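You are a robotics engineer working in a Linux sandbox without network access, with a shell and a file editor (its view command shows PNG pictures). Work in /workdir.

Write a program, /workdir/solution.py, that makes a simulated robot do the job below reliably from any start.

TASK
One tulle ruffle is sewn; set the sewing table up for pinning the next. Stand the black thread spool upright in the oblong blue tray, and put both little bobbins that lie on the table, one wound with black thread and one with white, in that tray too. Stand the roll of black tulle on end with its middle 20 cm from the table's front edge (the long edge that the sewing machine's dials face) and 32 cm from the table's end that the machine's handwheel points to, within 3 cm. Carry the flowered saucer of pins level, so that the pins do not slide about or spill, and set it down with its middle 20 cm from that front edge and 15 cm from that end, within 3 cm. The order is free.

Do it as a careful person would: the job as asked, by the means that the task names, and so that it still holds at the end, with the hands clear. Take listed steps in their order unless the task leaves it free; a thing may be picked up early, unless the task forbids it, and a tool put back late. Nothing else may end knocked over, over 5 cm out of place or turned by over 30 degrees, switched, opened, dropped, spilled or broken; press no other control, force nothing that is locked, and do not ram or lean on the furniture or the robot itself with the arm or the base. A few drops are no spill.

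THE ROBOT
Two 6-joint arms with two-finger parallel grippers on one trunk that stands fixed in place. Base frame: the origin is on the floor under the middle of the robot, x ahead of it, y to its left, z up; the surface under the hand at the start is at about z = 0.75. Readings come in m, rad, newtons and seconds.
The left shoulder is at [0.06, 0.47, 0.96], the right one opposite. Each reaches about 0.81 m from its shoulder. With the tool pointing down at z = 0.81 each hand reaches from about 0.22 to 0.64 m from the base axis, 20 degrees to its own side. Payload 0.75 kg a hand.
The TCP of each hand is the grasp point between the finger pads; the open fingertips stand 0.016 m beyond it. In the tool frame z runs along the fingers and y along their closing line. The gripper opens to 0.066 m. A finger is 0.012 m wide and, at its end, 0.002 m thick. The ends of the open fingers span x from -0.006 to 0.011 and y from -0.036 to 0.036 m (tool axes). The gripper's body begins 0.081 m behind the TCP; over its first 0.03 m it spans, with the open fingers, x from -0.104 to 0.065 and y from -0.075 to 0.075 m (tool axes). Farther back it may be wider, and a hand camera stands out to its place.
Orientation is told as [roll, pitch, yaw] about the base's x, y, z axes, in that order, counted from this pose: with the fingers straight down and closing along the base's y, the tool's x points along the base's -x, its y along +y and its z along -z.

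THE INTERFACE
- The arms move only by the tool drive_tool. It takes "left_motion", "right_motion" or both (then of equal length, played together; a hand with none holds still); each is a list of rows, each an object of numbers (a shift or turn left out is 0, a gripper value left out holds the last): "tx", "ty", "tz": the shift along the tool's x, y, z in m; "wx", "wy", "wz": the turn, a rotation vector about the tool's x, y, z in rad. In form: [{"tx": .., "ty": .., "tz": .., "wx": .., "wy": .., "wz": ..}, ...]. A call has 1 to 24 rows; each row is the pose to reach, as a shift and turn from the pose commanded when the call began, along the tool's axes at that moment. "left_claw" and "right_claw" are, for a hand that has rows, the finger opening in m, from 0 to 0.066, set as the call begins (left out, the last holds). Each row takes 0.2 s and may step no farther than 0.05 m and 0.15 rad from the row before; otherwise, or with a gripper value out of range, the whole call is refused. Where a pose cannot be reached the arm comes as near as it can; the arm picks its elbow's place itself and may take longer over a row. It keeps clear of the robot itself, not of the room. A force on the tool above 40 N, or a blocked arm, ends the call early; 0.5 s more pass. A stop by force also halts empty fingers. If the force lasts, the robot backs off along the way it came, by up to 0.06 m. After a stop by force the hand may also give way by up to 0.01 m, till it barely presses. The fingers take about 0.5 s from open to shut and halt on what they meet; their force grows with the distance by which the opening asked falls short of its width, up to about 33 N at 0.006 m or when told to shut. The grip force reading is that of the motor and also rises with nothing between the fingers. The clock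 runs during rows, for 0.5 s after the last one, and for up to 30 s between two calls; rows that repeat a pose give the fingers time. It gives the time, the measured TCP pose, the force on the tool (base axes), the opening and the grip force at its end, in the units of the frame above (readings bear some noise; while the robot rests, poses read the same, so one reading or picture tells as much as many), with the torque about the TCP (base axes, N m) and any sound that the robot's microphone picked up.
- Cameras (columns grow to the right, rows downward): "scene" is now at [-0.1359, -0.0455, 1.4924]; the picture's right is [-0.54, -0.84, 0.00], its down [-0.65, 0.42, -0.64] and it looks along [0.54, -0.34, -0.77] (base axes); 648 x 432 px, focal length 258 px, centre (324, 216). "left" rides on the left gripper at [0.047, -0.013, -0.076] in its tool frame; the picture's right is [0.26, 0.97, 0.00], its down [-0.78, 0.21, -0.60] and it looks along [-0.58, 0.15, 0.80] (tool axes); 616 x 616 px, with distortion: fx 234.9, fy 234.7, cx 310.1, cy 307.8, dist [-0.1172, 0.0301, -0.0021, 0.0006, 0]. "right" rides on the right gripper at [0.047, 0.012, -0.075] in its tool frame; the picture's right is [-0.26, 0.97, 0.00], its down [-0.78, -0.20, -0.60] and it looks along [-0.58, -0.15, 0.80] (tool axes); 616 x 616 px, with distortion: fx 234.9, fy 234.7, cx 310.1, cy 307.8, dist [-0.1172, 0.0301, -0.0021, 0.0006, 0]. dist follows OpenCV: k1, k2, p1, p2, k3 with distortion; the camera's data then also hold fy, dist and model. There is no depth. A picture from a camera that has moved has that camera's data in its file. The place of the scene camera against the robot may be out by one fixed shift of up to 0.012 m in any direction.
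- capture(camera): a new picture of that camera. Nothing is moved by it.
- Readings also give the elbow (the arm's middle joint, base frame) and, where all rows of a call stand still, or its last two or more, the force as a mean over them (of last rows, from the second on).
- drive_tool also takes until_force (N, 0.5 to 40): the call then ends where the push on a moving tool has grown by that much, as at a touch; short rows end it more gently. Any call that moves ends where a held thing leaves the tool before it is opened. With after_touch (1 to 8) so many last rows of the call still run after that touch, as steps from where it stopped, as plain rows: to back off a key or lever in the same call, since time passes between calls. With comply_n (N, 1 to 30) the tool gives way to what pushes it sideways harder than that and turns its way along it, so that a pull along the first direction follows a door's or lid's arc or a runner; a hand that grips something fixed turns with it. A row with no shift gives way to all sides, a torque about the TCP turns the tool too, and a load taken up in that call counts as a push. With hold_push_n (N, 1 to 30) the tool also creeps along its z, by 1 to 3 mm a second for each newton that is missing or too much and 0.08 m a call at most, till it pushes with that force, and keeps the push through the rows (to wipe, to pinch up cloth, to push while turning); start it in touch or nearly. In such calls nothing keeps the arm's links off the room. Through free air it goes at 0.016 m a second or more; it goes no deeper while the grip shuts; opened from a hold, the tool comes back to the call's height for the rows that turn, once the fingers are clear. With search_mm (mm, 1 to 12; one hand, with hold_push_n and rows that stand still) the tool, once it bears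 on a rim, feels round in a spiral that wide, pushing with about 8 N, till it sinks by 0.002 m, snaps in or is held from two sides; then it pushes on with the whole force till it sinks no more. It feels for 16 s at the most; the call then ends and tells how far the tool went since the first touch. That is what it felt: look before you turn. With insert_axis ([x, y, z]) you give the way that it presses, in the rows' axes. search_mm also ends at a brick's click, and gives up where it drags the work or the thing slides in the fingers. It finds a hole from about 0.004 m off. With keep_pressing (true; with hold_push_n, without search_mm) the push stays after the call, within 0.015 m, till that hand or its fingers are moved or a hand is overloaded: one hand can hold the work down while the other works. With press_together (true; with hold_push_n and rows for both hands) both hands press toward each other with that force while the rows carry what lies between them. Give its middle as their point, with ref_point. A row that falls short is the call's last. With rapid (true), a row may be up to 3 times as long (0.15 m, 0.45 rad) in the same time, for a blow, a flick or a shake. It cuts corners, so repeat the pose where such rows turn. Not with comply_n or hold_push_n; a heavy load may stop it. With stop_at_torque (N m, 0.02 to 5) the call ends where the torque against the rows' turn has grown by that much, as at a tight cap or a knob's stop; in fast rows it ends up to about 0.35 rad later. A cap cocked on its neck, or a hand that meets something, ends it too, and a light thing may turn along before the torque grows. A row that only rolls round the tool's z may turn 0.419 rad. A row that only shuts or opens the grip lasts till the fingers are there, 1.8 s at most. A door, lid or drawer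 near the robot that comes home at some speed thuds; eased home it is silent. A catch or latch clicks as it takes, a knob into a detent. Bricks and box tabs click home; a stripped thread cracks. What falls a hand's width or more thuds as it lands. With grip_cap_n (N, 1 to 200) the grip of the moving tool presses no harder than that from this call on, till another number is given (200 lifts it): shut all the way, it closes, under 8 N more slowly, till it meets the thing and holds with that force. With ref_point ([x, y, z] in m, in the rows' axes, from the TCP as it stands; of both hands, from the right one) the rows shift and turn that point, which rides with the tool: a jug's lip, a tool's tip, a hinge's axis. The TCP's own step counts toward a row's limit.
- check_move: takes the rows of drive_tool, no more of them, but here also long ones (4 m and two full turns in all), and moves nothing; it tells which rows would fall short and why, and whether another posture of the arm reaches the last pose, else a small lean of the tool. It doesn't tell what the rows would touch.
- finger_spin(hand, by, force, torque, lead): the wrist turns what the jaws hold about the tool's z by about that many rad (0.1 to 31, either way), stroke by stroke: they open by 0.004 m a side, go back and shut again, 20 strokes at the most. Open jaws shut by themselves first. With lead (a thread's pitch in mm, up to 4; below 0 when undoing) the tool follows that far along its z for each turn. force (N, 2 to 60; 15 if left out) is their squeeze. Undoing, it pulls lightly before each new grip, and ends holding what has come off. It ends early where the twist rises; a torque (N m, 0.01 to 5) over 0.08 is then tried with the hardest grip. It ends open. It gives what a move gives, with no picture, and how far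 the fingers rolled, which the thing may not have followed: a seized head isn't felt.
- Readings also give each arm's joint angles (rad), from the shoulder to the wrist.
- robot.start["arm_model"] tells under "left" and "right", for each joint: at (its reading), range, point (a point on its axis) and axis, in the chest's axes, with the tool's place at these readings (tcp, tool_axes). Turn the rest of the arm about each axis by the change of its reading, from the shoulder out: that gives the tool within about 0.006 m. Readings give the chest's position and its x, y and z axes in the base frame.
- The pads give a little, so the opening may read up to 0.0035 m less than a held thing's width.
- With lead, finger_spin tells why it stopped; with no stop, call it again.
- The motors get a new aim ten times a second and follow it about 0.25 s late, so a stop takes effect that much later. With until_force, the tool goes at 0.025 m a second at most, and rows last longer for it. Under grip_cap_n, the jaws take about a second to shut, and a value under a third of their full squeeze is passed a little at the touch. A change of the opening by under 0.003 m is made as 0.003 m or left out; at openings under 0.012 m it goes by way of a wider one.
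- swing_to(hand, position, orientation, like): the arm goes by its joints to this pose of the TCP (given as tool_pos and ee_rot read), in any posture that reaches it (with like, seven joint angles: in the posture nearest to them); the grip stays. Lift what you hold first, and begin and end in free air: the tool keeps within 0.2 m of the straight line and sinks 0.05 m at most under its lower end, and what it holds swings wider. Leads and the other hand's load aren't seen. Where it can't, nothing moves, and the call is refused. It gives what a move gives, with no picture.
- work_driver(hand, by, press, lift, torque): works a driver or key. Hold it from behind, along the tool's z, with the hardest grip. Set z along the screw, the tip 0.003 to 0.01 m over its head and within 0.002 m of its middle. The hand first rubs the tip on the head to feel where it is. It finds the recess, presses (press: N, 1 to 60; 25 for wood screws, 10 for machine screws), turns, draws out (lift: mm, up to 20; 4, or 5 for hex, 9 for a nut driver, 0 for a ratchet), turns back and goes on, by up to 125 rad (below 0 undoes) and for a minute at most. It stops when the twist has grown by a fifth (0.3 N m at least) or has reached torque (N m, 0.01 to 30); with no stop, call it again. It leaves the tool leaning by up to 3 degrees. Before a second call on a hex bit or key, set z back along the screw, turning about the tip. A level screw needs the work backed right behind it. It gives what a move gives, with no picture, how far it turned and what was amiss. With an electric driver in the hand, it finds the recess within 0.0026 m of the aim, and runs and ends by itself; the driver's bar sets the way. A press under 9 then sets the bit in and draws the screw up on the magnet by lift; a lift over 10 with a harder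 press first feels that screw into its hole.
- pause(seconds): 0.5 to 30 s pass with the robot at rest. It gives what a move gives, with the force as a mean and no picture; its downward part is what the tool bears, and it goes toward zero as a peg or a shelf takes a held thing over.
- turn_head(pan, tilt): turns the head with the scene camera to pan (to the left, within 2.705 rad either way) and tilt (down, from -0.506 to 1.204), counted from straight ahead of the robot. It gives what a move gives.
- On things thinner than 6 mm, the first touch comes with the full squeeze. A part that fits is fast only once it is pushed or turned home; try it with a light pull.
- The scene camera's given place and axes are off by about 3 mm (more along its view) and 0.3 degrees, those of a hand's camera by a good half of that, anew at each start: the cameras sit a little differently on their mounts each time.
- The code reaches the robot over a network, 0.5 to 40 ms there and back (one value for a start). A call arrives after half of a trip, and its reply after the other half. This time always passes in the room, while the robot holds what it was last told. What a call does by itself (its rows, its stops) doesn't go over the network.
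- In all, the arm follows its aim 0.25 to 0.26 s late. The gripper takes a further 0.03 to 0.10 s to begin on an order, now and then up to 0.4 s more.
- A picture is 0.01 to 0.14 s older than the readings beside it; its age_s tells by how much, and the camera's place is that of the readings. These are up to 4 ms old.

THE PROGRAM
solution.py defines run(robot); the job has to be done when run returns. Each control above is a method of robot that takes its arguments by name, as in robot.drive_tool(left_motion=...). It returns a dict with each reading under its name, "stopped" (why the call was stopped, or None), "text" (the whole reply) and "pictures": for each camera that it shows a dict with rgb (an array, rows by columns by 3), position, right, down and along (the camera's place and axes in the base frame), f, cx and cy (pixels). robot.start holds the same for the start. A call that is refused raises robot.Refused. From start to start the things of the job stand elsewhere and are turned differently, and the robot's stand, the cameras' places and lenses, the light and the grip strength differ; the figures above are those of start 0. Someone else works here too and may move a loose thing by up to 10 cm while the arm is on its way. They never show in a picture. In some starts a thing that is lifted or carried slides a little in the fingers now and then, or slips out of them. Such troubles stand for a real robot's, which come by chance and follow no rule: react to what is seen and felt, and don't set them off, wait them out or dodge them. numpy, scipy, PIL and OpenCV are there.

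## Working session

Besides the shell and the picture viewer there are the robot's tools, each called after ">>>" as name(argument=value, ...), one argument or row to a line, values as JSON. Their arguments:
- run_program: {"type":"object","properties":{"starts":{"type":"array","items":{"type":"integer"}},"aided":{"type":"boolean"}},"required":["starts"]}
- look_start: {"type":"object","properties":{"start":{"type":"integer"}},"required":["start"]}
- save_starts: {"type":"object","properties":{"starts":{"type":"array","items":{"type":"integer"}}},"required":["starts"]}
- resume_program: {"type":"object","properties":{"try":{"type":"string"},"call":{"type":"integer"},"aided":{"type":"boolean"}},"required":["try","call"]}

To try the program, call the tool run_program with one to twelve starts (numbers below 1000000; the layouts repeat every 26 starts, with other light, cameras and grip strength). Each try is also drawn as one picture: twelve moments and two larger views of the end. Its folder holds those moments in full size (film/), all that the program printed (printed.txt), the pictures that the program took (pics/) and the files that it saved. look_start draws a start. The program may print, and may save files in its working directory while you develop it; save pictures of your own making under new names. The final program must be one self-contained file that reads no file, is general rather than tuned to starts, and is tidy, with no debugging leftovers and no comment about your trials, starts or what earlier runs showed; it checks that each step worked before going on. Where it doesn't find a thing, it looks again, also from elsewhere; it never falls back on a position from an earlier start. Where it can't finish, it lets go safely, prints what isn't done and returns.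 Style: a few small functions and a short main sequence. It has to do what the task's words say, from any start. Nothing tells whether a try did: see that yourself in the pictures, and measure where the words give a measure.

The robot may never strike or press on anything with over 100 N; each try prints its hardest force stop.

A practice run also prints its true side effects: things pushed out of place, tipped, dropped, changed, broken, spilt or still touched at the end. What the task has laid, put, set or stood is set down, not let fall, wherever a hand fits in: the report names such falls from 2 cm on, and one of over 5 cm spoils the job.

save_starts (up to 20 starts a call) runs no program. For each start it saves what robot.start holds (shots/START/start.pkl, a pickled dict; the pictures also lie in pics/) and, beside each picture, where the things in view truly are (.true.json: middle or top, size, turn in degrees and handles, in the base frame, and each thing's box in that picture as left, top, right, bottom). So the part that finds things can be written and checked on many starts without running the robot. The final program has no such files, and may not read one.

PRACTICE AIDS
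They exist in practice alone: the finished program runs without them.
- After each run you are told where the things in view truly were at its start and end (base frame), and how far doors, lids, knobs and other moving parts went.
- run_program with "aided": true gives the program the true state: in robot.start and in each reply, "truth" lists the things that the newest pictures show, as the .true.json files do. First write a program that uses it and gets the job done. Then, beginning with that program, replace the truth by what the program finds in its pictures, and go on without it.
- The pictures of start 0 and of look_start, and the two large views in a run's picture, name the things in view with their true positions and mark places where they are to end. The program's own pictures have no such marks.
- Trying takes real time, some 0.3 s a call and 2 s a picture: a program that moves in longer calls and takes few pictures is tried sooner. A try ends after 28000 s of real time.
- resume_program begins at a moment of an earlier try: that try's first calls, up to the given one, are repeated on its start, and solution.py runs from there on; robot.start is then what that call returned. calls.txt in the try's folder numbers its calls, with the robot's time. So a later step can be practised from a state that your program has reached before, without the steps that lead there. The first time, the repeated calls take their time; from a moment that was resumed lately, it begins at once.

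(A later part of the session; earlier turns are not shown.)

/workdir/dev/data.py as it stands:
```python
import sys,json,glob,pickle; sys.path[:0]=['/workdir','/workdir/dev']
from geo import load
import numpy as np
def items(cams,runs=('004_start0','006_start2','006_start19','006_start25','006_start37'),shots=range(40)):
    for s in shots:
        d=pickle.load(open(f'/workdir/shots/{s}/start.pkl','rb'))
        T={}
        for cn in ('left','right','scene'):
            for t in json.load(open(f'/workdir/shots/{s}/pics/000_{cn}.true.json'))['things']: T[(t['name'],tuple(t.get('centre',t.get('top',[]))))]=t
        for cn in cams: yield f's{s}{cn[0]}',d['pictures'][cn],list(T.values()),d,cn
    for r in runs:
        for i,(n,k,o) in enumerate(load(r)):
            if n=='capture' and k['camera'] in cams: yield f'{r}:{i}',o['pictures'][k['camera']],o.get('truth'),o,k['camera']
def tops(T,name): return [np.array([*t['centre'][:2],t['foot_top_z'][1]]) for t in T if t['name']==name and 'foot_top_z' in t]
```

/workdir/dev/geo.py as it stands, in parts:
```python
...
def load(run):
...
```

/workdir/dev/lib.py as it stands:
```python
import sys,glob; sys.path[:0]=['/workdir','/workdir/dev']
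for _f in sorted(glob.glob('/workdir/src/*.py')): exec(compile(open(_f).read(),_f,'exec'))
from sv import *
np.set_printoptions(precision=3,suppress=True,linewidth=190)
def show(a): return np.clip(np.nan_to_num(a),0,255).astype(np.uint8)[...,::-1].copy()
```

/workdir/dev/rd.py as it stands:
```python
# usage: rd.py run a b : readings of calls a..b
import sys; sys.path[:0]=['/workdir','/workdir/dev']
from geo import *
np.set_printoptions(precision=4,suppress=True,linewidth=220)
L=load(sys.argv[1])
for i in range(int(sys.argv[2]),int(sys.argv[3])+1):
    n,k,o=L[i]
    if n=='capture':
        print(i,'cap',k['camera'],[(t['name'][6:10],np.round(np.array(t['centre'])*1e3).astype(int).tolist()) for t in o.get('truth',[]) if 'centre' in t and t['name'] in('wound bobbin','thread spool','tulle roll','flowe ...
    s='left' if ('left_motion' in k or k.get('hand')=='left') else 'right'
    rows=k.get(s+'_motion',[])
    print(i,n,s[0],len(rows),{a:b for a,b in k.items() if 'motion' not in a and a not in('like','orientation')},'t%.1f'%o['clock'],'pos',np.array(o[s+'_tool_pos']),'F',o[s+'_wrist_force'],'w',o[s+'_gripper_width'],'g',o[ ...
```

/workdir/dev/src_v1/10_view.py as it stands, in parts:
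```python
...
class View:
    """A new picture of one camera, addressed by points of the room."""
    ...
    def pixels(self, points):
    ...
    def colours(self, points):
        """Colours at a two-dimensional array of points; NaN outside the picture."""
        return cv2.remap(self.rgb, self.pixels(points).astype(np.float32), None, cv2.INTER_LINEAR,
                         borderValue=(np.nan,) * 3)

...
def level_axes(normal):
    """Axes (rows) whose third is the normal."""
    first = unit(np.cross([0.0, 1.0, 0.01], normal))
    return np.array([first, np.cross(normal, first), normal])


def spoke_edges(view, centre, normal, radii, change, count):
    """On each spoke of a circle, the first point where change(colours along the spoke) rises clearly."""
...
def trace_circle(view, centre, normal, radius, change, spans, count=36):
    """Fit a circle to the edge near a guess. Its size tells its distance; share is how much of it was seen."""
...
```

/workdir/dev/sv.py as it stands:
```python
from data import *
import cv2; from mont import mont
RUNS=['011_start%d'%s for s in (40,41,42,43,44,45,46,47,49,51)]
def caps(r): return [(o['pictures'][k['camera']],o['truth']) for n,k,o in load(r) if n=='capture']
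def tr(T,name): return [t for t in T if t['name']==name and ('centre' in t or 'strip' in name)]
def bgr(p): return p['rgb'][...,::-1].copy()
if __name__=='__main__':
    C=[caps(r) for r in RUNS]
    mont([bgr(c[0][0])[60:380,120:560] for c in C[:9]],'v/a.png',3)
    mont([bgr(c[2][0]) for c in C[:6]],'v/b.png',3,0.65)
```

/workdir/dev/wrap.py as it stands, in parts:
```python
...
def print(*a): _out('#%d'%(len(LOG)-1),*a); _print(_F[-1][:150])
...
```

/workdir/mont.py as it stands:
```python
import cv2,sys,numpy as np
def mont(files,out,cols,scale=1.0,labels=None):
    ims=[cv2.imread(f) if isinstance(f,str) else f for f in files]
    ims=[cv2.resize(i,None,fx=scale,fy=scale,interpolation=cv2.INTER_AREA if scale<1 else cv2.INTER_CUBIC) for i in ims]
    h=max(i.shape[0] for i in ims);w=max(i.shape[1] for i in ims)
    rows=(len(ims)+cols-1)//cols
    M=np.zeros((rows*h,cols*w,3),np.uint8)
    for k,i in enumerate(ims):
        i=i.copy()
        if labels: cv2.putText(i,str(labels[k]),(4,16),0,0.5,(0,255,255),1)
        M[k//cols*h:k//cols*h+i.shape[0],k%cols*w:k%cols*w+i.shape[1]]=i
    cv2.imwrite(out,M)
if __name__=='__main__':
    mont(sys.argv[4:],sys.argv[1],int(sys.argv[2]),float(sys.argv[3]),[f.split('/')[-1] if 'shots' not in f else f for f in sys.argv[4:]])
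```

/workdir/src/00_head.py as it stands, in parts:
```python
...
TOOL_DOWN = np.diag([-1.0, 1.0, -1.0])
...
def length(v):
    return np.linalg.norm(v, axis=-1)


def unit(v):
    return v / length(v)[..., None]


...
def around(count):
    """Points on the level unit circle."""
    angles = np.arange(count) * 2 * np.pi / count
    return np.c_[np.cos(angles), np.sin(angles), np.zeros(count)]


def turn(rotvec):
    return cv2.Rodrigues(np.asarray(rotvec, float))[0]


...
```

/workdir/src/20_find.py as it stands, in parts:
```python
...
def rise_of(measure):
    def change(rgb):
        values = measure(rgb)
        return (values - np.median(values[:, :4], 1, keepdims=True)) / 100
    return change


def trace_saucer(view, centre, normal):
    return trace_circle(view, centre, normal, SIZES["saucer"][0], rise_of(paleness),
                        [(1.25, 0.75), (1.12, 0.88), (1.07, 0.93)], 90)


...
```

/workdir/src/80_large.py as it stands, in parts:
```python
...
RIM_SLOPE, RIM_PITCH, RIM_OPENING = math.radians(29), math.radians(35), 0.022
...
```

View /workdir/v/a.png

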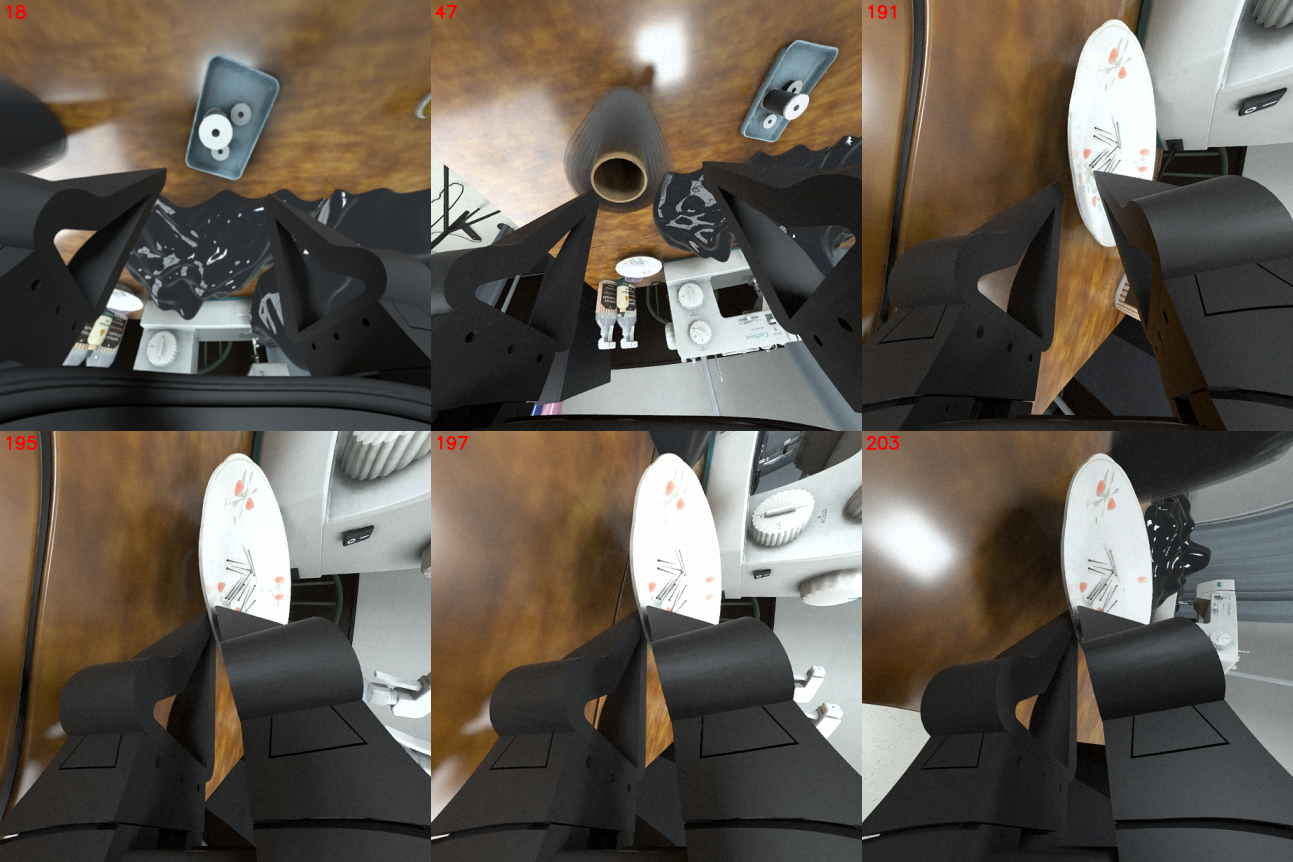

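```bash
cd /workdir && python3 - <<'EOF'
import sys; sys.path[:0]=['/workdir/dev']
from lib import *
L=load('015_start45')
for i in (191,195,197,203):
    print(i,[t for t in L[i][2]['truth'] if 'saucer' in t['name'] or 'pin' in t['name']])
print({t['name'] for t in L[195][2]['truth']})
EOF
python3 dev/rd.py 015_start45 192 208 | cut -c1-200; sed -n 150,400p runs/015_start45/trace.txt | grep -n -i -B6 -A3 setback | cut -c1-200 | head -60; cat dev/pnp.py | head -40
```

```text
191 [{'name': 'flowered saucer', 'centre': [0.732, -0.278, 0.764], 'size': [0.148, 0.148, 0.028], 'yaw': -90.0, 'tilt': 0, 'foot_top_z': [0.75, 0.778]}, {'name': 'sewing pin', 'centre': [0.718, -0.285, 0.757], 'size': [0.032, 0.002, 0.002], 'yaw': -133.0, 'tilt': 0, 'foot_top_z': [0.756, 0.758]}, {'name': 'sewing pin', 'centre': [0.724, -0.292, 0.757], 'size': [0.032, 0.002, 0.002], 'yaw': 42.0, 'tilt': 0, 'foot_top_z': [0.756, 0.758]}, {'name': 'sewing pin', 'centre': [0.722, -0.285, 0.757], 'size': [0.032, 0.002, 0.002], 'yaw': -133.0, 'tilt': 0, 'foot_top_z': [0.756, 0.758]}, {'name': 'sewing pin', 'centre': [0.721, -0.272, 0.757], 'size': [0.032, 0.002, 0.002], 'yaw': -169.0, 'tilt': 0, 'foot_top_z': [0.756, 0.758]}, {'name': 'sewing pin', 'centre': [0.737, -0.284, 0.757], 'size': [0.032, 0.002, 0.002], 'yaw': -127.0, 'tilt': 0, 'foot_top_z': [0.756, 0.758]}, {'name': 'sewing pin', 'centre': [0.721, -0.264, 0.757], 'size': [0.032, 0.002, 0.002], 'yaw': -163.0, 'tilt': 0, 'foot_top_z': [0.756, 0.758]}, {'name': 'sewing pin', 'centre': [0.734, -0.277, 0.757], 'size': [0.032, 0.002, 0.002], 'yaw': 46.0, 'tilt': 0, 'foot_top_z': [0.756, 0.758]}, {'name': 'sewing pin', 'centre': [0.727, -0.267, 0.757], 'size': [0.032, 0.002, 0.002], 'yaw': 13.0, 'tilt': 0, 'foot_top_z': [0.756, 0.758]}, {'name': 'sewing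 pin', 'centre': [0.745, -0.288, 0.757], 'size': [0.032, 0.002, 0.002], 'yaw': 50.0, 'tilt': 0, 'foot_top_z': [0.756, 0.758]}]
195 [{'name': 'flowered saucer', 'centre': [0.729, -0.283, 0.78], 'size': [0.148, 0.148, 0.028], 'yaw': -88.0, 'tilt': 5, 'foot_top_z': [0.758, 0.803]}, {'name': 'sewing pin', 'centre': [0.717, -0.29, 0.772], 'size': [0.032, 0.002, 0.002], 'yaw': -129.0, 'tilt': 5, 'foot_top_z': [0.771, 0.774]}, {'name': 'sewing pin', 'centre': [0.721, -0.295, 0.773], 'size': [0.032, 0.002, 0.002], 'yaw': 51.0, 'tilt': 56, 'foot_top_z': [0.771, 0.775]}, {'name': 'sewing pin', 'centre': [0.721, -0.29, 0.773], 'size': [0.032, 0.002, 0.002], 'yaw': -129.0, 'tilt': 5, 'foot_top_z': [0.771, 0.774]}, {'name': 'sewing pin', 'centre': [0.719, -0.277, 0.772], 'size': [0.032, 0.002, 0.002], 'yaw': -166.0, 'tilt': 5, 'foot_top_z': [0.77, 0.774]}, {'name': 'sewing pin', 'centre': [0.736, -0.293, 0.774], 'size': [0.032, 0.002, 0.002], 'yaw': -116.0, 'tilt': 95, 'foot_top_z': [0.773, 0.775]}, {'name': 'sewing pin', 'centre': [0.734, -0.286, 0.774], 'size': [0.032, 0.002, 0.002], 'yaw': -125.0, 'tilt': 105, 'foot_top_z': [0.772, 0.775]}, {'name': 'sewing pin', 'centre': [0.718, -0.27, 0.772], 'size': [0.032, 0.002, 0.002], 'yaw': -159.0, 'tilt': 5, 'foot_top_z': [0.77, 0.774]}, {'name': 'sewing pin', 'centre': [0.743, -0.301, 0.775], 'size': [0.032, 0.002, 0.002], 'yaw': 42.0, 'tilt': 34, 'foot_top_z': [0.773, 0.777]}, {'name': 'sewing pin', 'centre': [0.731, -0.28, 0.773], 'size': [0.032, 0.002, 0.002], 'yaw': 52.0, 'tilt': 124, 'foot_top_z': [0.771, 0.775]}]
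197 [{'name': 'flowered saucer', 'centre': [0.639, -0.31, 0.791], 'size': [0.148, 0.148, 0.028], 'yaw': -82.0, 'tilt': 7, 'foot_top_z': [0.766, 0.815]}, {'name': 'sewing pin', 'centre': [0.628, -0.319, 0.782], 'size': [0.032, 0.002, 0.002], 'yaw': -123.0, 'tilt': 7, 'foot_top_z': [0.781, 0.784]}, {'name': 'sewing pin', 'centre': [0.632, -0.323, 0.783], 'size': [0.032, 0.002, 0.002], 'yaw': 57.0, 'tilt': 55, 'foot_top_z': [0.781, 0.785]}, {'name': 'sewing pin', 'centre': [0.631, -0.318, 0.783], 'size': [0.032, 0.002, 0.002], 'yaw': -122.0, 'tilt': 7, 'foot_top_z': [0.781, 0.785]}, {'name': 'sewing pin', 'centre': [0.629, -0.305, 0.783], 'size': [0.032, 0.002, 0.002], 'yaw': -159.0, 'tilt': 7, 'foot_top_z': [0.78, 0.785]}, {'name': 'sewing pin', 'centre': [0.647, -0.32, 0.785], 'size': [0.032, 0.002, 0.002], 'yaw': -109.0, 'tilt': 97, 'foot_top_z': [0.783, 0.786]}, {'name': 'sewing pin', 'centre': [0.644, -0.312, 0.784], 'size': [0.032, 0.002, 0.002], 'yaw': -119.0, 'tilt': 103, 'foot_top_z': [0.783, 0.786]}, {'name': 'sewing pin', 'centre': [0.627, -0.298, 0.782], 'size': [0.032, 0.002, 0.002], 'yaw': -152.0, 'tilt': 7, 'foot_top_z': [0.78, 0.785]}, {'name': 'sewing pin', 'centre': [0.654, -0.326, 0.786], 'size': [0.032, 0.002, 0.002], 'yaw': 49.0, 'tilt': 35, 'foot_top_z': [0.783, 0.788]}, {'name': 'sewing pin', 'centre': [0.64, -0.307, 0.784], 'size': [0.032, 0.002, 0.002], 'yaw': 58.0, 'tilt': 125, 'foot_top_z': [0.781, 0.786]}]
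203 [{'name': 'flowered saucer', 'centre': [0.351, -0.391, 0.791], 'size': [0.148, 0.148, 0.028], 'yaw': -60.0, 'tilt': 7, 'foot_top_z': [0.765, 0.818]}, {'name': 'sewing pin', 'centre': [0.344, -0.404, 0.784], 'size': [0.032, 0.002, 0.002], 'yaw': -100.0, 'tilt': 7, 'foot_top_z': [0.782, 0.785]}, {'name': 'sewing pin', 'centre': [0.349, -0.406, 0.784], 'size': [0.032, 0.002, 0.002], 'yaw': 79.0, 'tilt': 54, 'foot_top_z': [0.783, 0.786]}, {'name': 'sewing pin', 'centre': [0.347, -0.401, 0.784], 'size': [0.032, 0.002, 0.002], 'yaw': -100.0, 'tilt': 7, 'foot_top_z': [0.783, 0.785]}, {'name': 'sewing pin', 'centre': [0.34, -0.391, 0.783], 'size': [0.032, 0.002, 0.002], 'yaw': -137.0, 'tilt': 7, 'foot_top_z': [0.781, 0.786]}, {'name': 'sewing pin', 'centre': [0.362, -0.397, 0.786], 'size': [0.032, 0.002, 0.002], 'yaw': -87.0, 'tilt': 97, 'foot_top_z': [0.785, 0.787]}, {'name': 'sewing pin', 'centre': [0.356, -0.392, 0.785], 'size': [0.032, 0.002, 0.002], 'yaw': -97.0, 'tilt': 102, 'foot_top_z': [0.784, 0.786]}, {'name': 'sewing pin', 'centre': [0.335, -0.385, 0.783], 'size': [0.032, 0.002, 0.002], 'yaw': -130.0, 'tilt': 7, 'foot_top_z': [0.78, 0.785]}, {'name': 'sewing pin', 'centre': [0.371, -0.4, 0.787], 'size': [0.032, 0.002, 0.002], 'yaw': 71.0, 'tilt': 36, 'foot_top_z': [0.785, 0.789]}, {'name': 'sewing pin', 'centre': [0.351, -0.388, 0.784], 'size': [0.032, 0.002, 0.002], 'yaw': 80.0, 'tilt': 126, 'foot_top_z': [0.783, 0.786]}]
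{'flowered saucer', 'thread spool', 'tulle roll', 'wound bobbin', 'bobbin tray', 'sewing pin', 'sewing table front strip'}
192 drive_tool r 4 {'grip_cap_n': 10, 'right_claw': 0.0} t818.0 pos [ 0.6711 -0.3072  0.7686] F [-15.7, -1.1, 7.9] w 0.0023 g 10.7 
193 drive_tool r 2 {'grip_cap_n': 200, 'right_claw': 0.0} t818.9 pos [ 0.6712 -0.3071  0.7688] F [-10.8, -0.7, 7.1] w 0.002 g 26.1 
194 drive_tool r 12 {} t821.9 pos [ 0.6676 -0.3129  0.7788] F [20.1, 3.1, -14.4] w 0.002 g 25.7 
195 cap right [(' spo', [325, 12, 781]), ('bobb', [317, 37, 760]), ('bobb', [354, 16, 760]), ('roll', [315, -204, 830]), ('ed s', [729, -283, 780])]
196 drive_tool r 15 {} t825.6 pos [ 0.5804 -0.3453  0.7876] F [15.5, 0.8, -13.2] w 0.002 g 26.3 
197 cap right [(' spo', [325, 12, 781]), ('bobb', [317, 37, 760]), ('bobb', [354, 16, 760]), ('roll', [315, -204, 830]), ('ed s', [639, -310, 791])]
198 drive_tool r 16 {} t829.5 pos [ 0.4901 -0.3799  0.7893] F [12.4, 0.3, -13.9] w 0.002 g 25.8 
199 cap right [(' spo', [325, 12, 781]), ('bobb', [317, 37, 760]), ('bobb', [354, 16, 760]), ('roll', [315, -204, 830]), ('ed s', [543, -338, 790])]
200 drive_tool r 15 {} t833.2 pos [ 0.4003 -0.4115  0.7921] F [10.8, -1.5, -14.8] w 0.002 g 25.8 
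201 cap right [(' spo', [325, 12, 781]), ('bobb', [317, 37, 760]), ('bobb', [354, 16, 760]), ('roll', [315, -204, 830]), ('ed s', [447, -364, 791])]
202 drive_tool r 15 {} t837.0 pos [ 0.313  -0.4448  0.7948] F [7.1, -2.8, -14.6] w 0.002 g 26.3 
203 cap right [(' spo', [325, 12, 781]), ('bobb', [317, 37, 760]), ('bobb', [354, 16, 760]), ('roll', [315, -204, 830]), ('ed s', [351, -391, 791])]
204 drive_tool r 12 {} t840.1 pos [ 0.3116 -0.4441  0.7774] F [7.1, -7.4, -11.8] w 0.002 g 25.7 
205 drive_tool r 3 {'right_claw': 0.011} t841.4 pos [ 0.3106 -0.4435  0.777 ] F [4.7, -5.2, -12.9] w 0.011 g 0.1 
206 drive_tool r 3 {'right_claw': 0.022} t842.8 pos [ 0.3103 -0.4434  0.7771] F [6.6, -5.1, -13.2] w 0.022 g 0.1 
207 drive_tool r 12 {} t845.7 pos [ 0.2995 -0.4821  0.8073] F [-2.1, 4.2, -11.1] w 0.022 g 0.1 
208 drive_tool r 11 {} t848.5 pos [ 0.2988 -0.4832  0.9693] F [0.2, 1.2, -12.0] w 0.022 g 0.0 
12-#345-345 survey roll [ 320 -204  910]e[5 0 0] saucer [ 355 -392  778]e[ 5 -1  0] tray [327  33 750]
13-#346-345 saucer_headings [60. 75.]
14-#350-349 trace_saucer [ 318 -377  772]e[-32  14  -6] n[ 3.1 -0.1] 1.00
15-#352-351 trace_saucer [ 319 -375  771]e[-31  16  -7] n[ 3.  -0.2] 0.94
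16-#352-351 trace_saucer [ 191 -496  780]e[-159 -105    2] n[0. 0.] 0.00
17-#354-353 trace_saucer [ 328 -364  770]e[-22  27  -8] n[ 4.3 -3.1] 0.57
18:#357 Setback: the right arm did not get there (it fell short)
19-#359-360 survey roll [ 320 -204  910]e[5 0 0] saucer [ 355 -392  778]e[ 5 -1  0] tray [327  33 750]
20-#361-360 saucer_headings [60. 75.]
21-#365-364 trace_saucer [ 318 -376  772]e[-32  15  -6] n[ 3.1 -0.1] 1.00
--
32-#387-387 survey roll [ 320 -204  910]e[5 0 0] saucer [ 355 -389  778]e[ 4 -2  0] tray [327  33 750]
33-#388-387 saucer_headings [60. 75.]
34-#392-391 trace_saucer [ 319 -373  772]e[-32  14  -6] n[ 3.2 -0.1] 0.99
35-#394-393 trace_saucer [ 319 -372  771]e[-32  15  -7] n[ 3.1 -0.2] 0.93
36-#394-393 trace_saucer [ 323 -334  782]e[-28  53   4] n[-3.2 -6.7] 0.29
37-#396-395 trace_saucer [ 327 -361  772]e[-24  26  -6] n[ 3.2 -2.7] 0.61
38:#400 Setback: the saucer is not where it was
39-#401-401 survey roll [ 320 -204  910]e[5 0 0] saucer [ 355 -389  778]e[ 4 -2  0] tray [327  33 750]
40-#402-401 saucer_headings [60. 75.]
41-#406-405 trace_saucer [ 318 -373  772]e[-33  14  -6] n[ 3.  -0.1] 1.00
from data import *; from vis import *
from scipy.spatial.transform import Rotation as Rot
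import copy
R0=np.diag([-1.,1.,-1.])
def rot_of(rpy): return Rot.from_euler('xyz',rpy).as_matrix()@R0
def shape(t):
    c=np.array(t['centre']); z0,z1=t['foot_top_z']
    if t['name']=='bobbin tray':
        a=np.radians(t['yaw']); M=np.array([[np.cos(a),-np.sin(a)],[np.sin(a),np.cos(a)]]); xy=np.array([[1,1],[1,-1],[-1,-1],[-1,1]])*[.035,.055]@M.T
    else: xy=around(48)*{'wound bobbin':.0102,'thread spool':.0135,'tulle roll':.0425}[t['name']]
    return np.r_[np.c_[xy+c[:2],np.full(len(xy),z0)],np.c_[xy+c[:2],np.full(len(xy),z1)]]
def true_view(pic,T,tcp):
    v=View(pic); W=pic['rgb'].shape[1]
    S=[(shape(t),np.array(t['box'],float)) for t in T if t['name'] in('wound bobbin','thread spool','bobbin tray','tulle roll') and 'box' in t and 'centre' in t and t.get('tilt',0)==0 and min(t['box'])>3 and max(t['box'])<W-3]
    if len(S)<3: return None
    def mk(x):
        w=copy.copy(v); M=Rot.from_rotvec(x[3:]).as_matrix(); w.rot=M@v.rot; w.pos=M@(v.pos-tcp)+tcp+x[:3]; return w
    def res(x):
        w=mk(x); r=[]
        for P,b in S:
            uv=w.pixels(P); r+=list(np.r_[uv.min(0),uv.max(0)]-b)
        return np.array(r)
    x=least_squares(res,np.zeros(6),loss='soft_l1',x_scale=[.001]*3+[.005]*3).x
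    x=least_squares(res,x,loss='cauchy',x_scale=[.001]*3+[.005]*3).x
    return x,mk(x),np.median(np.abs(res(x))),len(S)
if __name__=='__main__':
  np.set_printoptions(precision=1,suppress=True,linewidth=180)
  for name,pic,T,o,cn in items(['left','right'],shots=[],runs=('006_start19','006_start25','006_start37')):
    tcp=np.array(o[cn+'_tool_pos']); R=rot_of(o[cn+'_ee_rot'])
    r=true_view(pic,T,tcp)
    if r is None or r[3]<4: continue
    x=r[0]
    print(name[4:],cn[0],'dTCP',x[:3]*1e3,'rot base',np.degrees(x[3:]),'tool',np.degrees(R.T@x[3:]),'res %.1f'%r[2],r[3],np.round(o[cn+'_joint angles'],1)[[0,1,3,4,5,6]])
```

```bash
cd /workdir && cat > dev/t16.py <<'EOF'
from lib import *
from mont import mont
import os
run=sys.argv[1]; L=load(run); ims=[]
def true_normal(T):
    P=np.array([t['centre'] for t in T if t['name']=='sewing pin'])
    if len(P)<5: return None
    A=np.c_[P[:,:2]-P[:,:2].mean(0),np.ones(len(P))]; c=np.linalg.lstsq(A,P[:,2],rcond=None)[0]
    return np.degrees(-c[:2])
for i in map(int,sys.argv[2:]):
    o=L[i][2]; v=View(o['pictures']['right']); pos=np.array(o['right_tool_pos']); rot=Rotation.from_euler('xyz',o['right_ee_rot']).as_matrix()@TOOL_DOWN
    c=pos+rot@np.array([5,36,57])/1e3; n=rot@np.array([0,math.cos(RIM_SLOPE),-math.sin(RIM_SLOPE)])
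    if n[2]<0: print('sign'); 
    s=trace_saucer(v,c,n)
    e=spoke_edges(v,s.centre,s.normal,np.multiply((1.07,.93),.074),rise_of(paleness),90)
    im=show(v.rgb); im=cv2.resize(im,None,fx=2,fy=2,interpolation=cv2.INTER_CUBIC)
    for p in v.pixels(s.centre+around(90)@level_axes(s.normal)*.074): cv2.circle(im,tuple(int(x) for x in (p+.5)*2),1,(0,255,0),-1)
    for p in v.pixels(e): cv2.circle(im,tuple(int(x) for x in (p+.5)*2),2,(0,0,255),-1)
    ims.append(im[0:760,480:960])
    T=[t for t in o['truth'] if 'saucer' in t['name']]
    nt=s.normal@rot
    print(i,'c tool',(s.centre-pos)@rot*1e3,'roll %.1f pitch %.1f'%(np.degrees(nt[0]),np.degrees(math.asin(-nt[2]))),'share %.2f'%s.share,'n',np.degrees(s.normal[:2]),'true',T and T[0]['tilt'],true_normal(o['truth']), 'toolx',rot[:,0], np.array(o['right_joint angles']))
mont(ims,'v/a.png',4,0.7)
EOF
python3 dev/t16.py 015_start45 191 195 197 199 201 203 228 230
```

```text
191 c tool [ 4.407 41.925 51.124] roll -0.3 pitch 34.1 share 0.39 n [1.794 2.303] true 0 [ 0. -0.] toolx [-0.707  0.707 -0.012] [ 0.098  0.937  0.     1.374  1.524  0.527 -0.412]
195 c tool [ 5.753 32.21  45.682] roll -2.4 pitch 27.3 share 0.33 n [4.341 2.234] true 5 [-5.064  1.793] toolx [-0.708  0.706 -0.016] [ 0.079  0.918  0.     1.429  1.712  0.585 -0.607]
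197 c tool [ 6.945 33.394 45.301] roll -2.1 pitch 28.0 share 0.31 n [2.542 1.108] true 7 [-7.527  0.271] toolx [-0.79   0.613 -0.014] [-0.024  0.75   0.     1.806  1.785  0.784 -0.911]
199 c tool [ 6.282 35.096 48.79 ] roll -0.7 pitch 29.5 share 0.36 n [1.371 1.199] true 7 [-5.528  0.407] toolx [-0.865  0.501 -0.002] [-0.166  0.635  0.     2.084  1.648  0.932 -1.073]
201 c tool [ 6.355 34.187 50.524] roll -0.7 pitch 28.4 share 0.28 n [1.767 2.163] true 7 [-6.399 -0.34 ] toolx [-0.923  0.386  0.002] [-0.347  0.555  0.     2.304  1.449  1.038 -1.241]
203 c tool [ 6.418 36.543 51.229] roll 0.2 pitch 30.8 share 0.29 n [-0.539  0.363] true 7 [-6.64   0.282] toolx [-0.967  0.255 -0.007] [-0.592  0.51   0.     2.454  1.148  1.096 -1.391]
228 c tool [ 4.08  36.526 50.633] roll -2.3 pitch 30.2 share 0.34 n [ 3.594 -3.004] true 3 [-0.99  -2.672] toolx [-0.866  0.498  0.04 ] [-0.649  0.532  0.     2.646  1.44   1.054 -1.566]
230 c tool [ 4.178 36.34  50.43 ] roll -2.1 pitch 29.9 share 0.34 n [ 3.573 -2.987] true 6 [-2.227 -3.539] toolx [-0.965  0.259  0.037] [-0.607  0.559  0.     2.435  1.136  1.141 -1.379]
```

View /workdir/v/a.png

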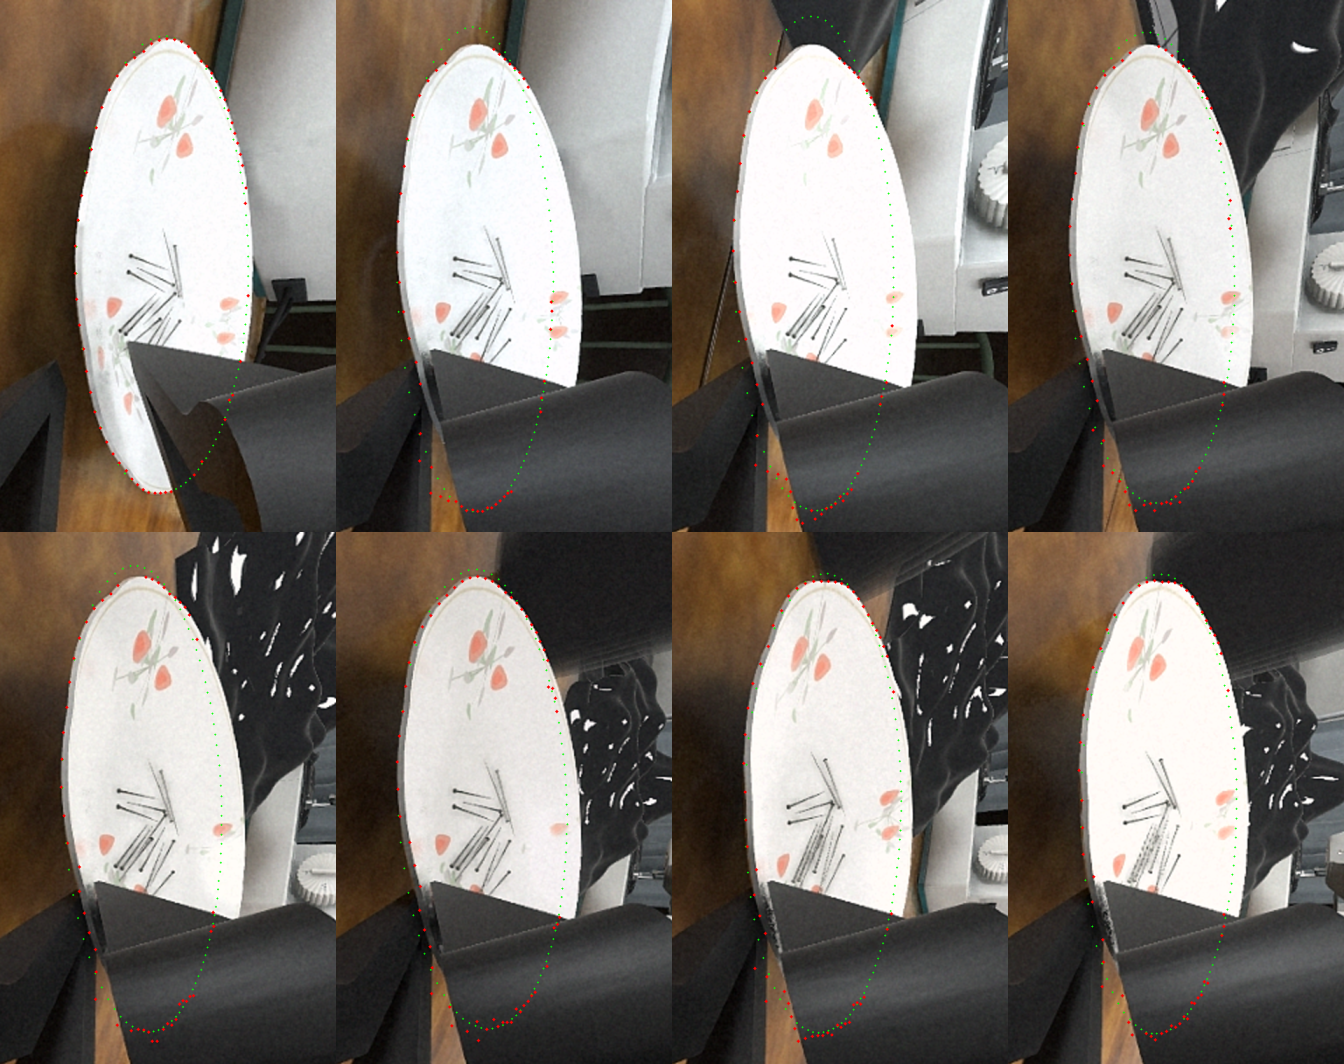

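```bash
cd /workdir && cat > dev/t16.py <<'EOF'
from lib import *
from mont import mont
import os,time
run=sys.argv[1]; L=load(run); ims=[]
def true_normal(T):
    P=np.array([t['centre'] for t in T if t['name']=='sewing pin'])
    if len(P)<5: return None
    A=np.c_[P[:,:2]-P[:,:2].mean(0),np.ones(len(P))]; c=np.linalg.lstsq(A,P[:,2],rcond=None)[0]
    return np.degrees(-c[:2])
for i in map(int,sys.argv[2:]):
    o=L[i][2]; v=View(o['pictures']['right']); pos=np.array(o['right_tool_pos']); rot=Rotation.from_euler('xyz',o['right_ee_rot']).as_matrix()@TOOL_DOWN
    c=np.array([5,36,57])/1e3; n=np.array([0,math.cos(RIM_SLOPE),-math.sin(RIM_SLOPE)])
    t0=time.time()
    S=[trace_saucer(v,pos+rot@turn([a,0,0])@c,rot@turn([a,0,0])@n) for a in np.radians([-8,-4,0,4,8])]
    s=max(S,key=lambda s:s.share); s=trace_saucer(v,*s[:2])
    e=spoke_edges(v,s.centre,s.normal,np.multiply((1.07,.93),.074),rise_of(paleness),90)
    im=show(v.rgb); im=cv2.resize(im,None,fx=2,fy=2,interpolation=cv2.INTER_CUBIC)
    for p in v.pixels(s.centre+around(90)@level_axes(s.normal)*.074): cv2.circle(im,tuple(int(x) for x in (p+.5)*2),1,(0,255,0),-1)
    for p in v.pixels(e): cv2.circle(im,tuple(int(x) for x in (p+.5)*2),2,(0,0,255),-1)
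    ims.append(im[0:760,480:960])
    T=[t for t in o['truth'] if 'saucer' in t['name']]
    nt=s.normal@rot
    print(i,'c tool',((s.centre-pos)@rot*1e3).round(),'roll %.1f pitch %.1f'%(np.degrees(nt[0]),np.degrees(math.asin(-nt[2]))),'share %.2f'%s.share,[round(float(x.share),2) for x in S],'n',np.degrees(s.normal[:2]).round(1),'true',T and T[0]['tilt'],true_normal(o['truth']).round(1), '%.2f s'%(time.time()-t0))
mont(ims,'v/a.png',4,0.7)
EOF
python3 dev/t16.py 015_start45 191 195 197 199 201 203 228 230
```

```text
191 c tool [ 4. 43. 51.] roll 0.2 pitch 35.2 share 0.80 [0.8, 0.78, 0.39, 0.31, 0.24] n [0.7 1.9] true 0 [ 0. -0.] 0.81 s
195 c tool [ 4. 39. 44.] roll 3.6 pitch 31.9 share 0.62 [0.31, 0.69, 0.33, 0.27, 0.21] n [-3.2  3.2] true 5 [-5.1  1.8] 0.81 s
197 c tool [ 5. 40. 49.] roll 3.9 pitch 32.4 share 0.70 [0.26, 0.67, 0.31, 0.28, 0.21] n [-5.   1.3] true 7 [-7.5  0.3] 0.78 s
199 c tool [ 5. 40. 49.] roll 3.7 pitch 32.5 share 0.71 [0.31, 0.72, 0.36, 0.3, 0.21] n [-4.   0.7] true 7 [-5.5  0.4] 0.76 s
201 c tool [ 6. 40. 52.] roll 4.1 pitch 32.8 share 0.74 [0.39, 0.74, 0.28, 0.3, 0.27] n [-4.4 -0.1] true 7 [-6.4 -0.3] 0.66 s
203 c tool [ 6. 40. 51.] roll 4.1 pitch 32.8 share 0.71 [0.37, 0.72, 0.29, 0.22, 0.26] n [-4.8 -0.7] true 7 [-6.6  0.3] 0.70 s
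228 c tool [ 4. 40. 51.] roll 0.8 pitch 32.3 share 0.72 [0.39, 0.69, 0.34, 0.26, 0.26] n [-0.1 -3.3] true 3 [-1.  -2.7] 0.70 s
230 c tool [ 5. 40. 53.] roll 0.9 pitch 32.4 share 0.71 [0.48, 0.69, 0.34, 0.23, 0.3] n [ 0.  -4.6] true 6 [-2.2 -3.5] 0.69 s
```

View /workdir/v/a.png

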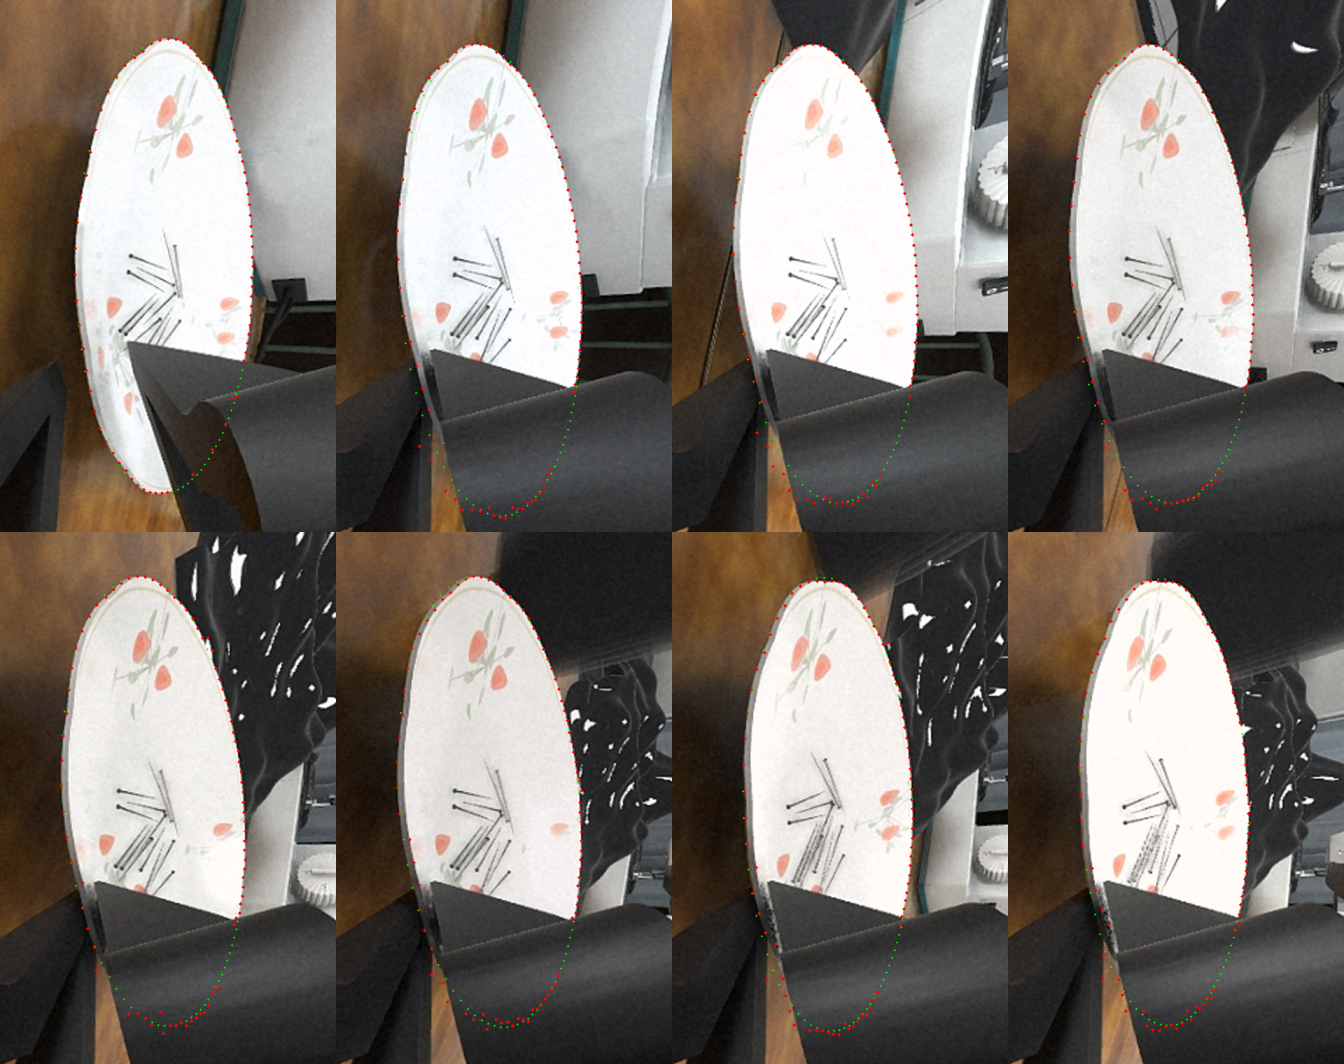

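```bash
cd /workdir && cat > dev/t17.py <<'EOF'
from lib import *
import time
L=load('015_start45'); rng=np.random.default_rng(0)
old=spoke_edges
def spoke_edges2(view, centre, normal, radii, change, count):
    outward = around(count) @ level_axes(normal)
    middle=np.mean(radii)
    rim = centre + outward*middle
    rays = unit(rim-view.pos)
    across = unit(outward - rays*np.sum(outward*rays,1,keepdims=True))
    spokes = rim[:,None] + across[:, None] * (np.linspace(*radii, 60)-middle)[:, None]
    levels = np.nan_to_num(change(view.colours(spokes))).astype(np.float32)
    slopes = np.gradient(cv2.GaussianBlur(levels, (0, 1), 2.0), axis=1)
    points = []
    for spoke, level, slope in zip(spokes, levels, slopes):
        i = int(np.argmax(level > max(0.08, 0.35 * level.max())))
        while 0 < i < 58 and slope[i + 1] > slope[i]:
            i += 1
        while i > 1 and slope[i - 1] > slope[i]:
            i -= 1
        if 0 < i < 57 and slope[i] > 0:
            weights = np.maximum(slope - 0.7 * slope[i], 0) * (np.abs(np.arange(60) - i) < 8)
            points.append(np.average(spoke, 0, weights))
    return np.reshape(points, (-1, 3))
def A(v,c,n):
    globals()['spoke_edges']=old; return trace_saucer(v,c,n)
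def B(v,c,n):
    globals()['spoke_edges']=spoke_edges2; return trace_circle(v,c,n,.074,rise_of(paleness),[(1.2,.8),(1.1,.9),(1.05,.95)],90)
def C(v,c,n):
    globals()['spoke_edges']=old; s=max((trace_saucer(v,c+n*d,n) for d in (0,.006,-.006)),key=lambda s:s.share); return max(s,trace_saucer(v,*s[:2]),key=lambda s:s.share)
def D(v,c,n):
    s=B(v,c,n); return max(s,B(v,*s[:2]),key=lambda s:s.share)
ref={187:([713,-259,770],[.7,1.9]),189:([714,-259,770],[.7,1.9]),191:([714,-259,770],[.7,1.9]),218:([324,-374,777],[2,-1]),220:([324,-374,777],[2,-1]),224:([327,-373,780],[1.7,-1.4]),353:([324,-374,777],[2,-1]),395:([324,-370,777],[2,-1]),195:None,197:None,199:None,203:None,230:None}
for i,r in ref.items():
    o=L[i][2]; v=View(o['pictures']['right']); pos=np.array(o['right_tool_pos']); rot=Rotation.from_euler('xyz',o['right_ee_rot']).as_matrix()@TOOL_DOWN
    if r: c,n=np.array(r[0])/1e3,unit(np.r_[np.radians(r[1]),1])
    else: c,n=pos+rot@np.array([5,40,50])/1e3,rot@unit(np.array([.05,math.cos(.565),-math.sin(.565)]))
    s=C(v,c,n); out='%d ref %.2f '%(i,s.share)
    G=[(s.centre+rng.normal(size=3)*.004,unit(s.normal+rng.normal(size=3)*.04)) for _ in range(10)]
    for f in (A,B,C,D):
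        t0=time.time(); R=[f(v,*g) for g in G]
        ok=[length(x.centre-s.centre)<.002 and length(x.normal-s.normal)<.02 for x in R]
        out+='| %s ok %d sh %.2f badmax %.2f %.2fs '%(f.__name__,sum(ok),np.median([x.share for x in R]),max([x.share for x,k in zip(R,ok) if not k]+[0]),(time.time()-t0)/10)
    print(out)
EOF
python3 dev/t17.py
```

```text
187 ref 0.80 | A ok 10 sh 0.80 badmax 0.00 0.12s | B ok 9 sh 0.80 badmax 0.73 0.11s | C ok 10 sh 0.80 badmax 0.00 0.44s | D ok 10 sh 0.80 badmax 0.00 0.17s 
189 ref 0.86 | A ok 8 sh 0.83 badmax 0.47 0.12s | B ok 6 sh 0.83 badmax 0.58 0.11s | C ok 10 sh 0.84 badmax 0.00 0.40s | D ok 8 sh 0.83 badmax 0.57 0.20s 
191 ref 0.80 | A ok 9 sh 0.80 badmax 0.42 0.10s | B ok 9 sh 0.79 badmax 0.46 0.11s | C ok 10 sh 0.80 badmax 0.00 0.41s | D ok 9 sh 0.79 badmax 0.46 0.22s 
218 ref 0.80 | A ok 10 sh 0.80 badmax 0.00 0.08s | B ok 8 sh 0.80 badmax 0.67 0.13s | C ok 10 sh 0.80 badmax 0.00 0.38s | D ok 10 sh 0.80 badmax 0.00 0.22s 
220 ref 0.82 | A ok 9 sh 0.82 badmax 0.56 0.12s | B ok 10 sh 0.83 badmax 0.00 0.12s | C ok 10 sh 0.83 badmax 0.00 0.41s | D ok 10 sh 0.83 badmax 0.00 0.19s 
224 ref 0.77 | A ok 7 sh 0.76 badmax 0.49 0.11s | B ok 8 sh 0.79 badmax 0.42 0.11s | C ok 10 sh 0.78 badmax 0.00 0.45s | D ok 9 sh 0.80 badmax 0.39 0.22s 
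353 ref 0.81 | A ok 10 sh 0.81 badmax 0.00 0.10s | B ok 8 sh 0.82 badmax 0.73 0.11s | C ok 10 sh 0.81 badmax 0.00 0.41s | D ok 9 sh 0.82 badmax 0.44 0.15s 
395 ref 0.83 | A ok 10 sh 0.83 badmax 0.00 0.10s | B ok 9 sh 0.86 badmax 0.46 0.11s | C ok 10 sh 0.83 badmax 0.00 0.43s | D ok 10 sh 0.86 badmax 0.00 0.20s 
195 ref 0.71 | A ok 3 sh 0.64 badmax 0.66 0.12s | B ok 5 sh 0.66 badmax 0.66 0.12s | C ok 5 sh 0.68 badmax 0.69 0.50s | D ok 5 sh 0.67 badmax 0.66 0.25s 
197 ref 0.70 | A ok 4 sh 0.67 badmax 0.68 0.10s | B ok 6 sh 0.68 badmax 0.68 0.07s | C ok 8 sh 0.71 badmax 0.68 0.41s | D ok 7 sh 0.71 badmax 0.68 0.21s 
199 ref 0.73 | A ok 8 sh 0.68 badmax 0.53 0.12s | B ok 7 sh 0.69 badmax 0.63 0.11s | C ok 10 sh 0.72 badmax 0.00 0.42s | D ok 9 sh 0.71 badmax 0.48 0.19s 
203 ref 0.71 | A ok 5 sh 0.66 badmax 0.68 0.11s | B ok 5 sh 0.68 badmax 0.67 0.10s | C ok 8 sh 0.71 badmax 0.73 0.45s | D ok 7 sh 0.74 badmax 0.68 0.22s 
230 ref 0.74 | A ok 1 sh 0.66 badmax 0.76 0.12s | B ok 2 sh 0.61 badmax 0.74 0.11s | C ok 0 sh 0.70 badmax 0.76 0.50s | D ok 1 sh 0.71 badmax 0.77 0.25s 
```

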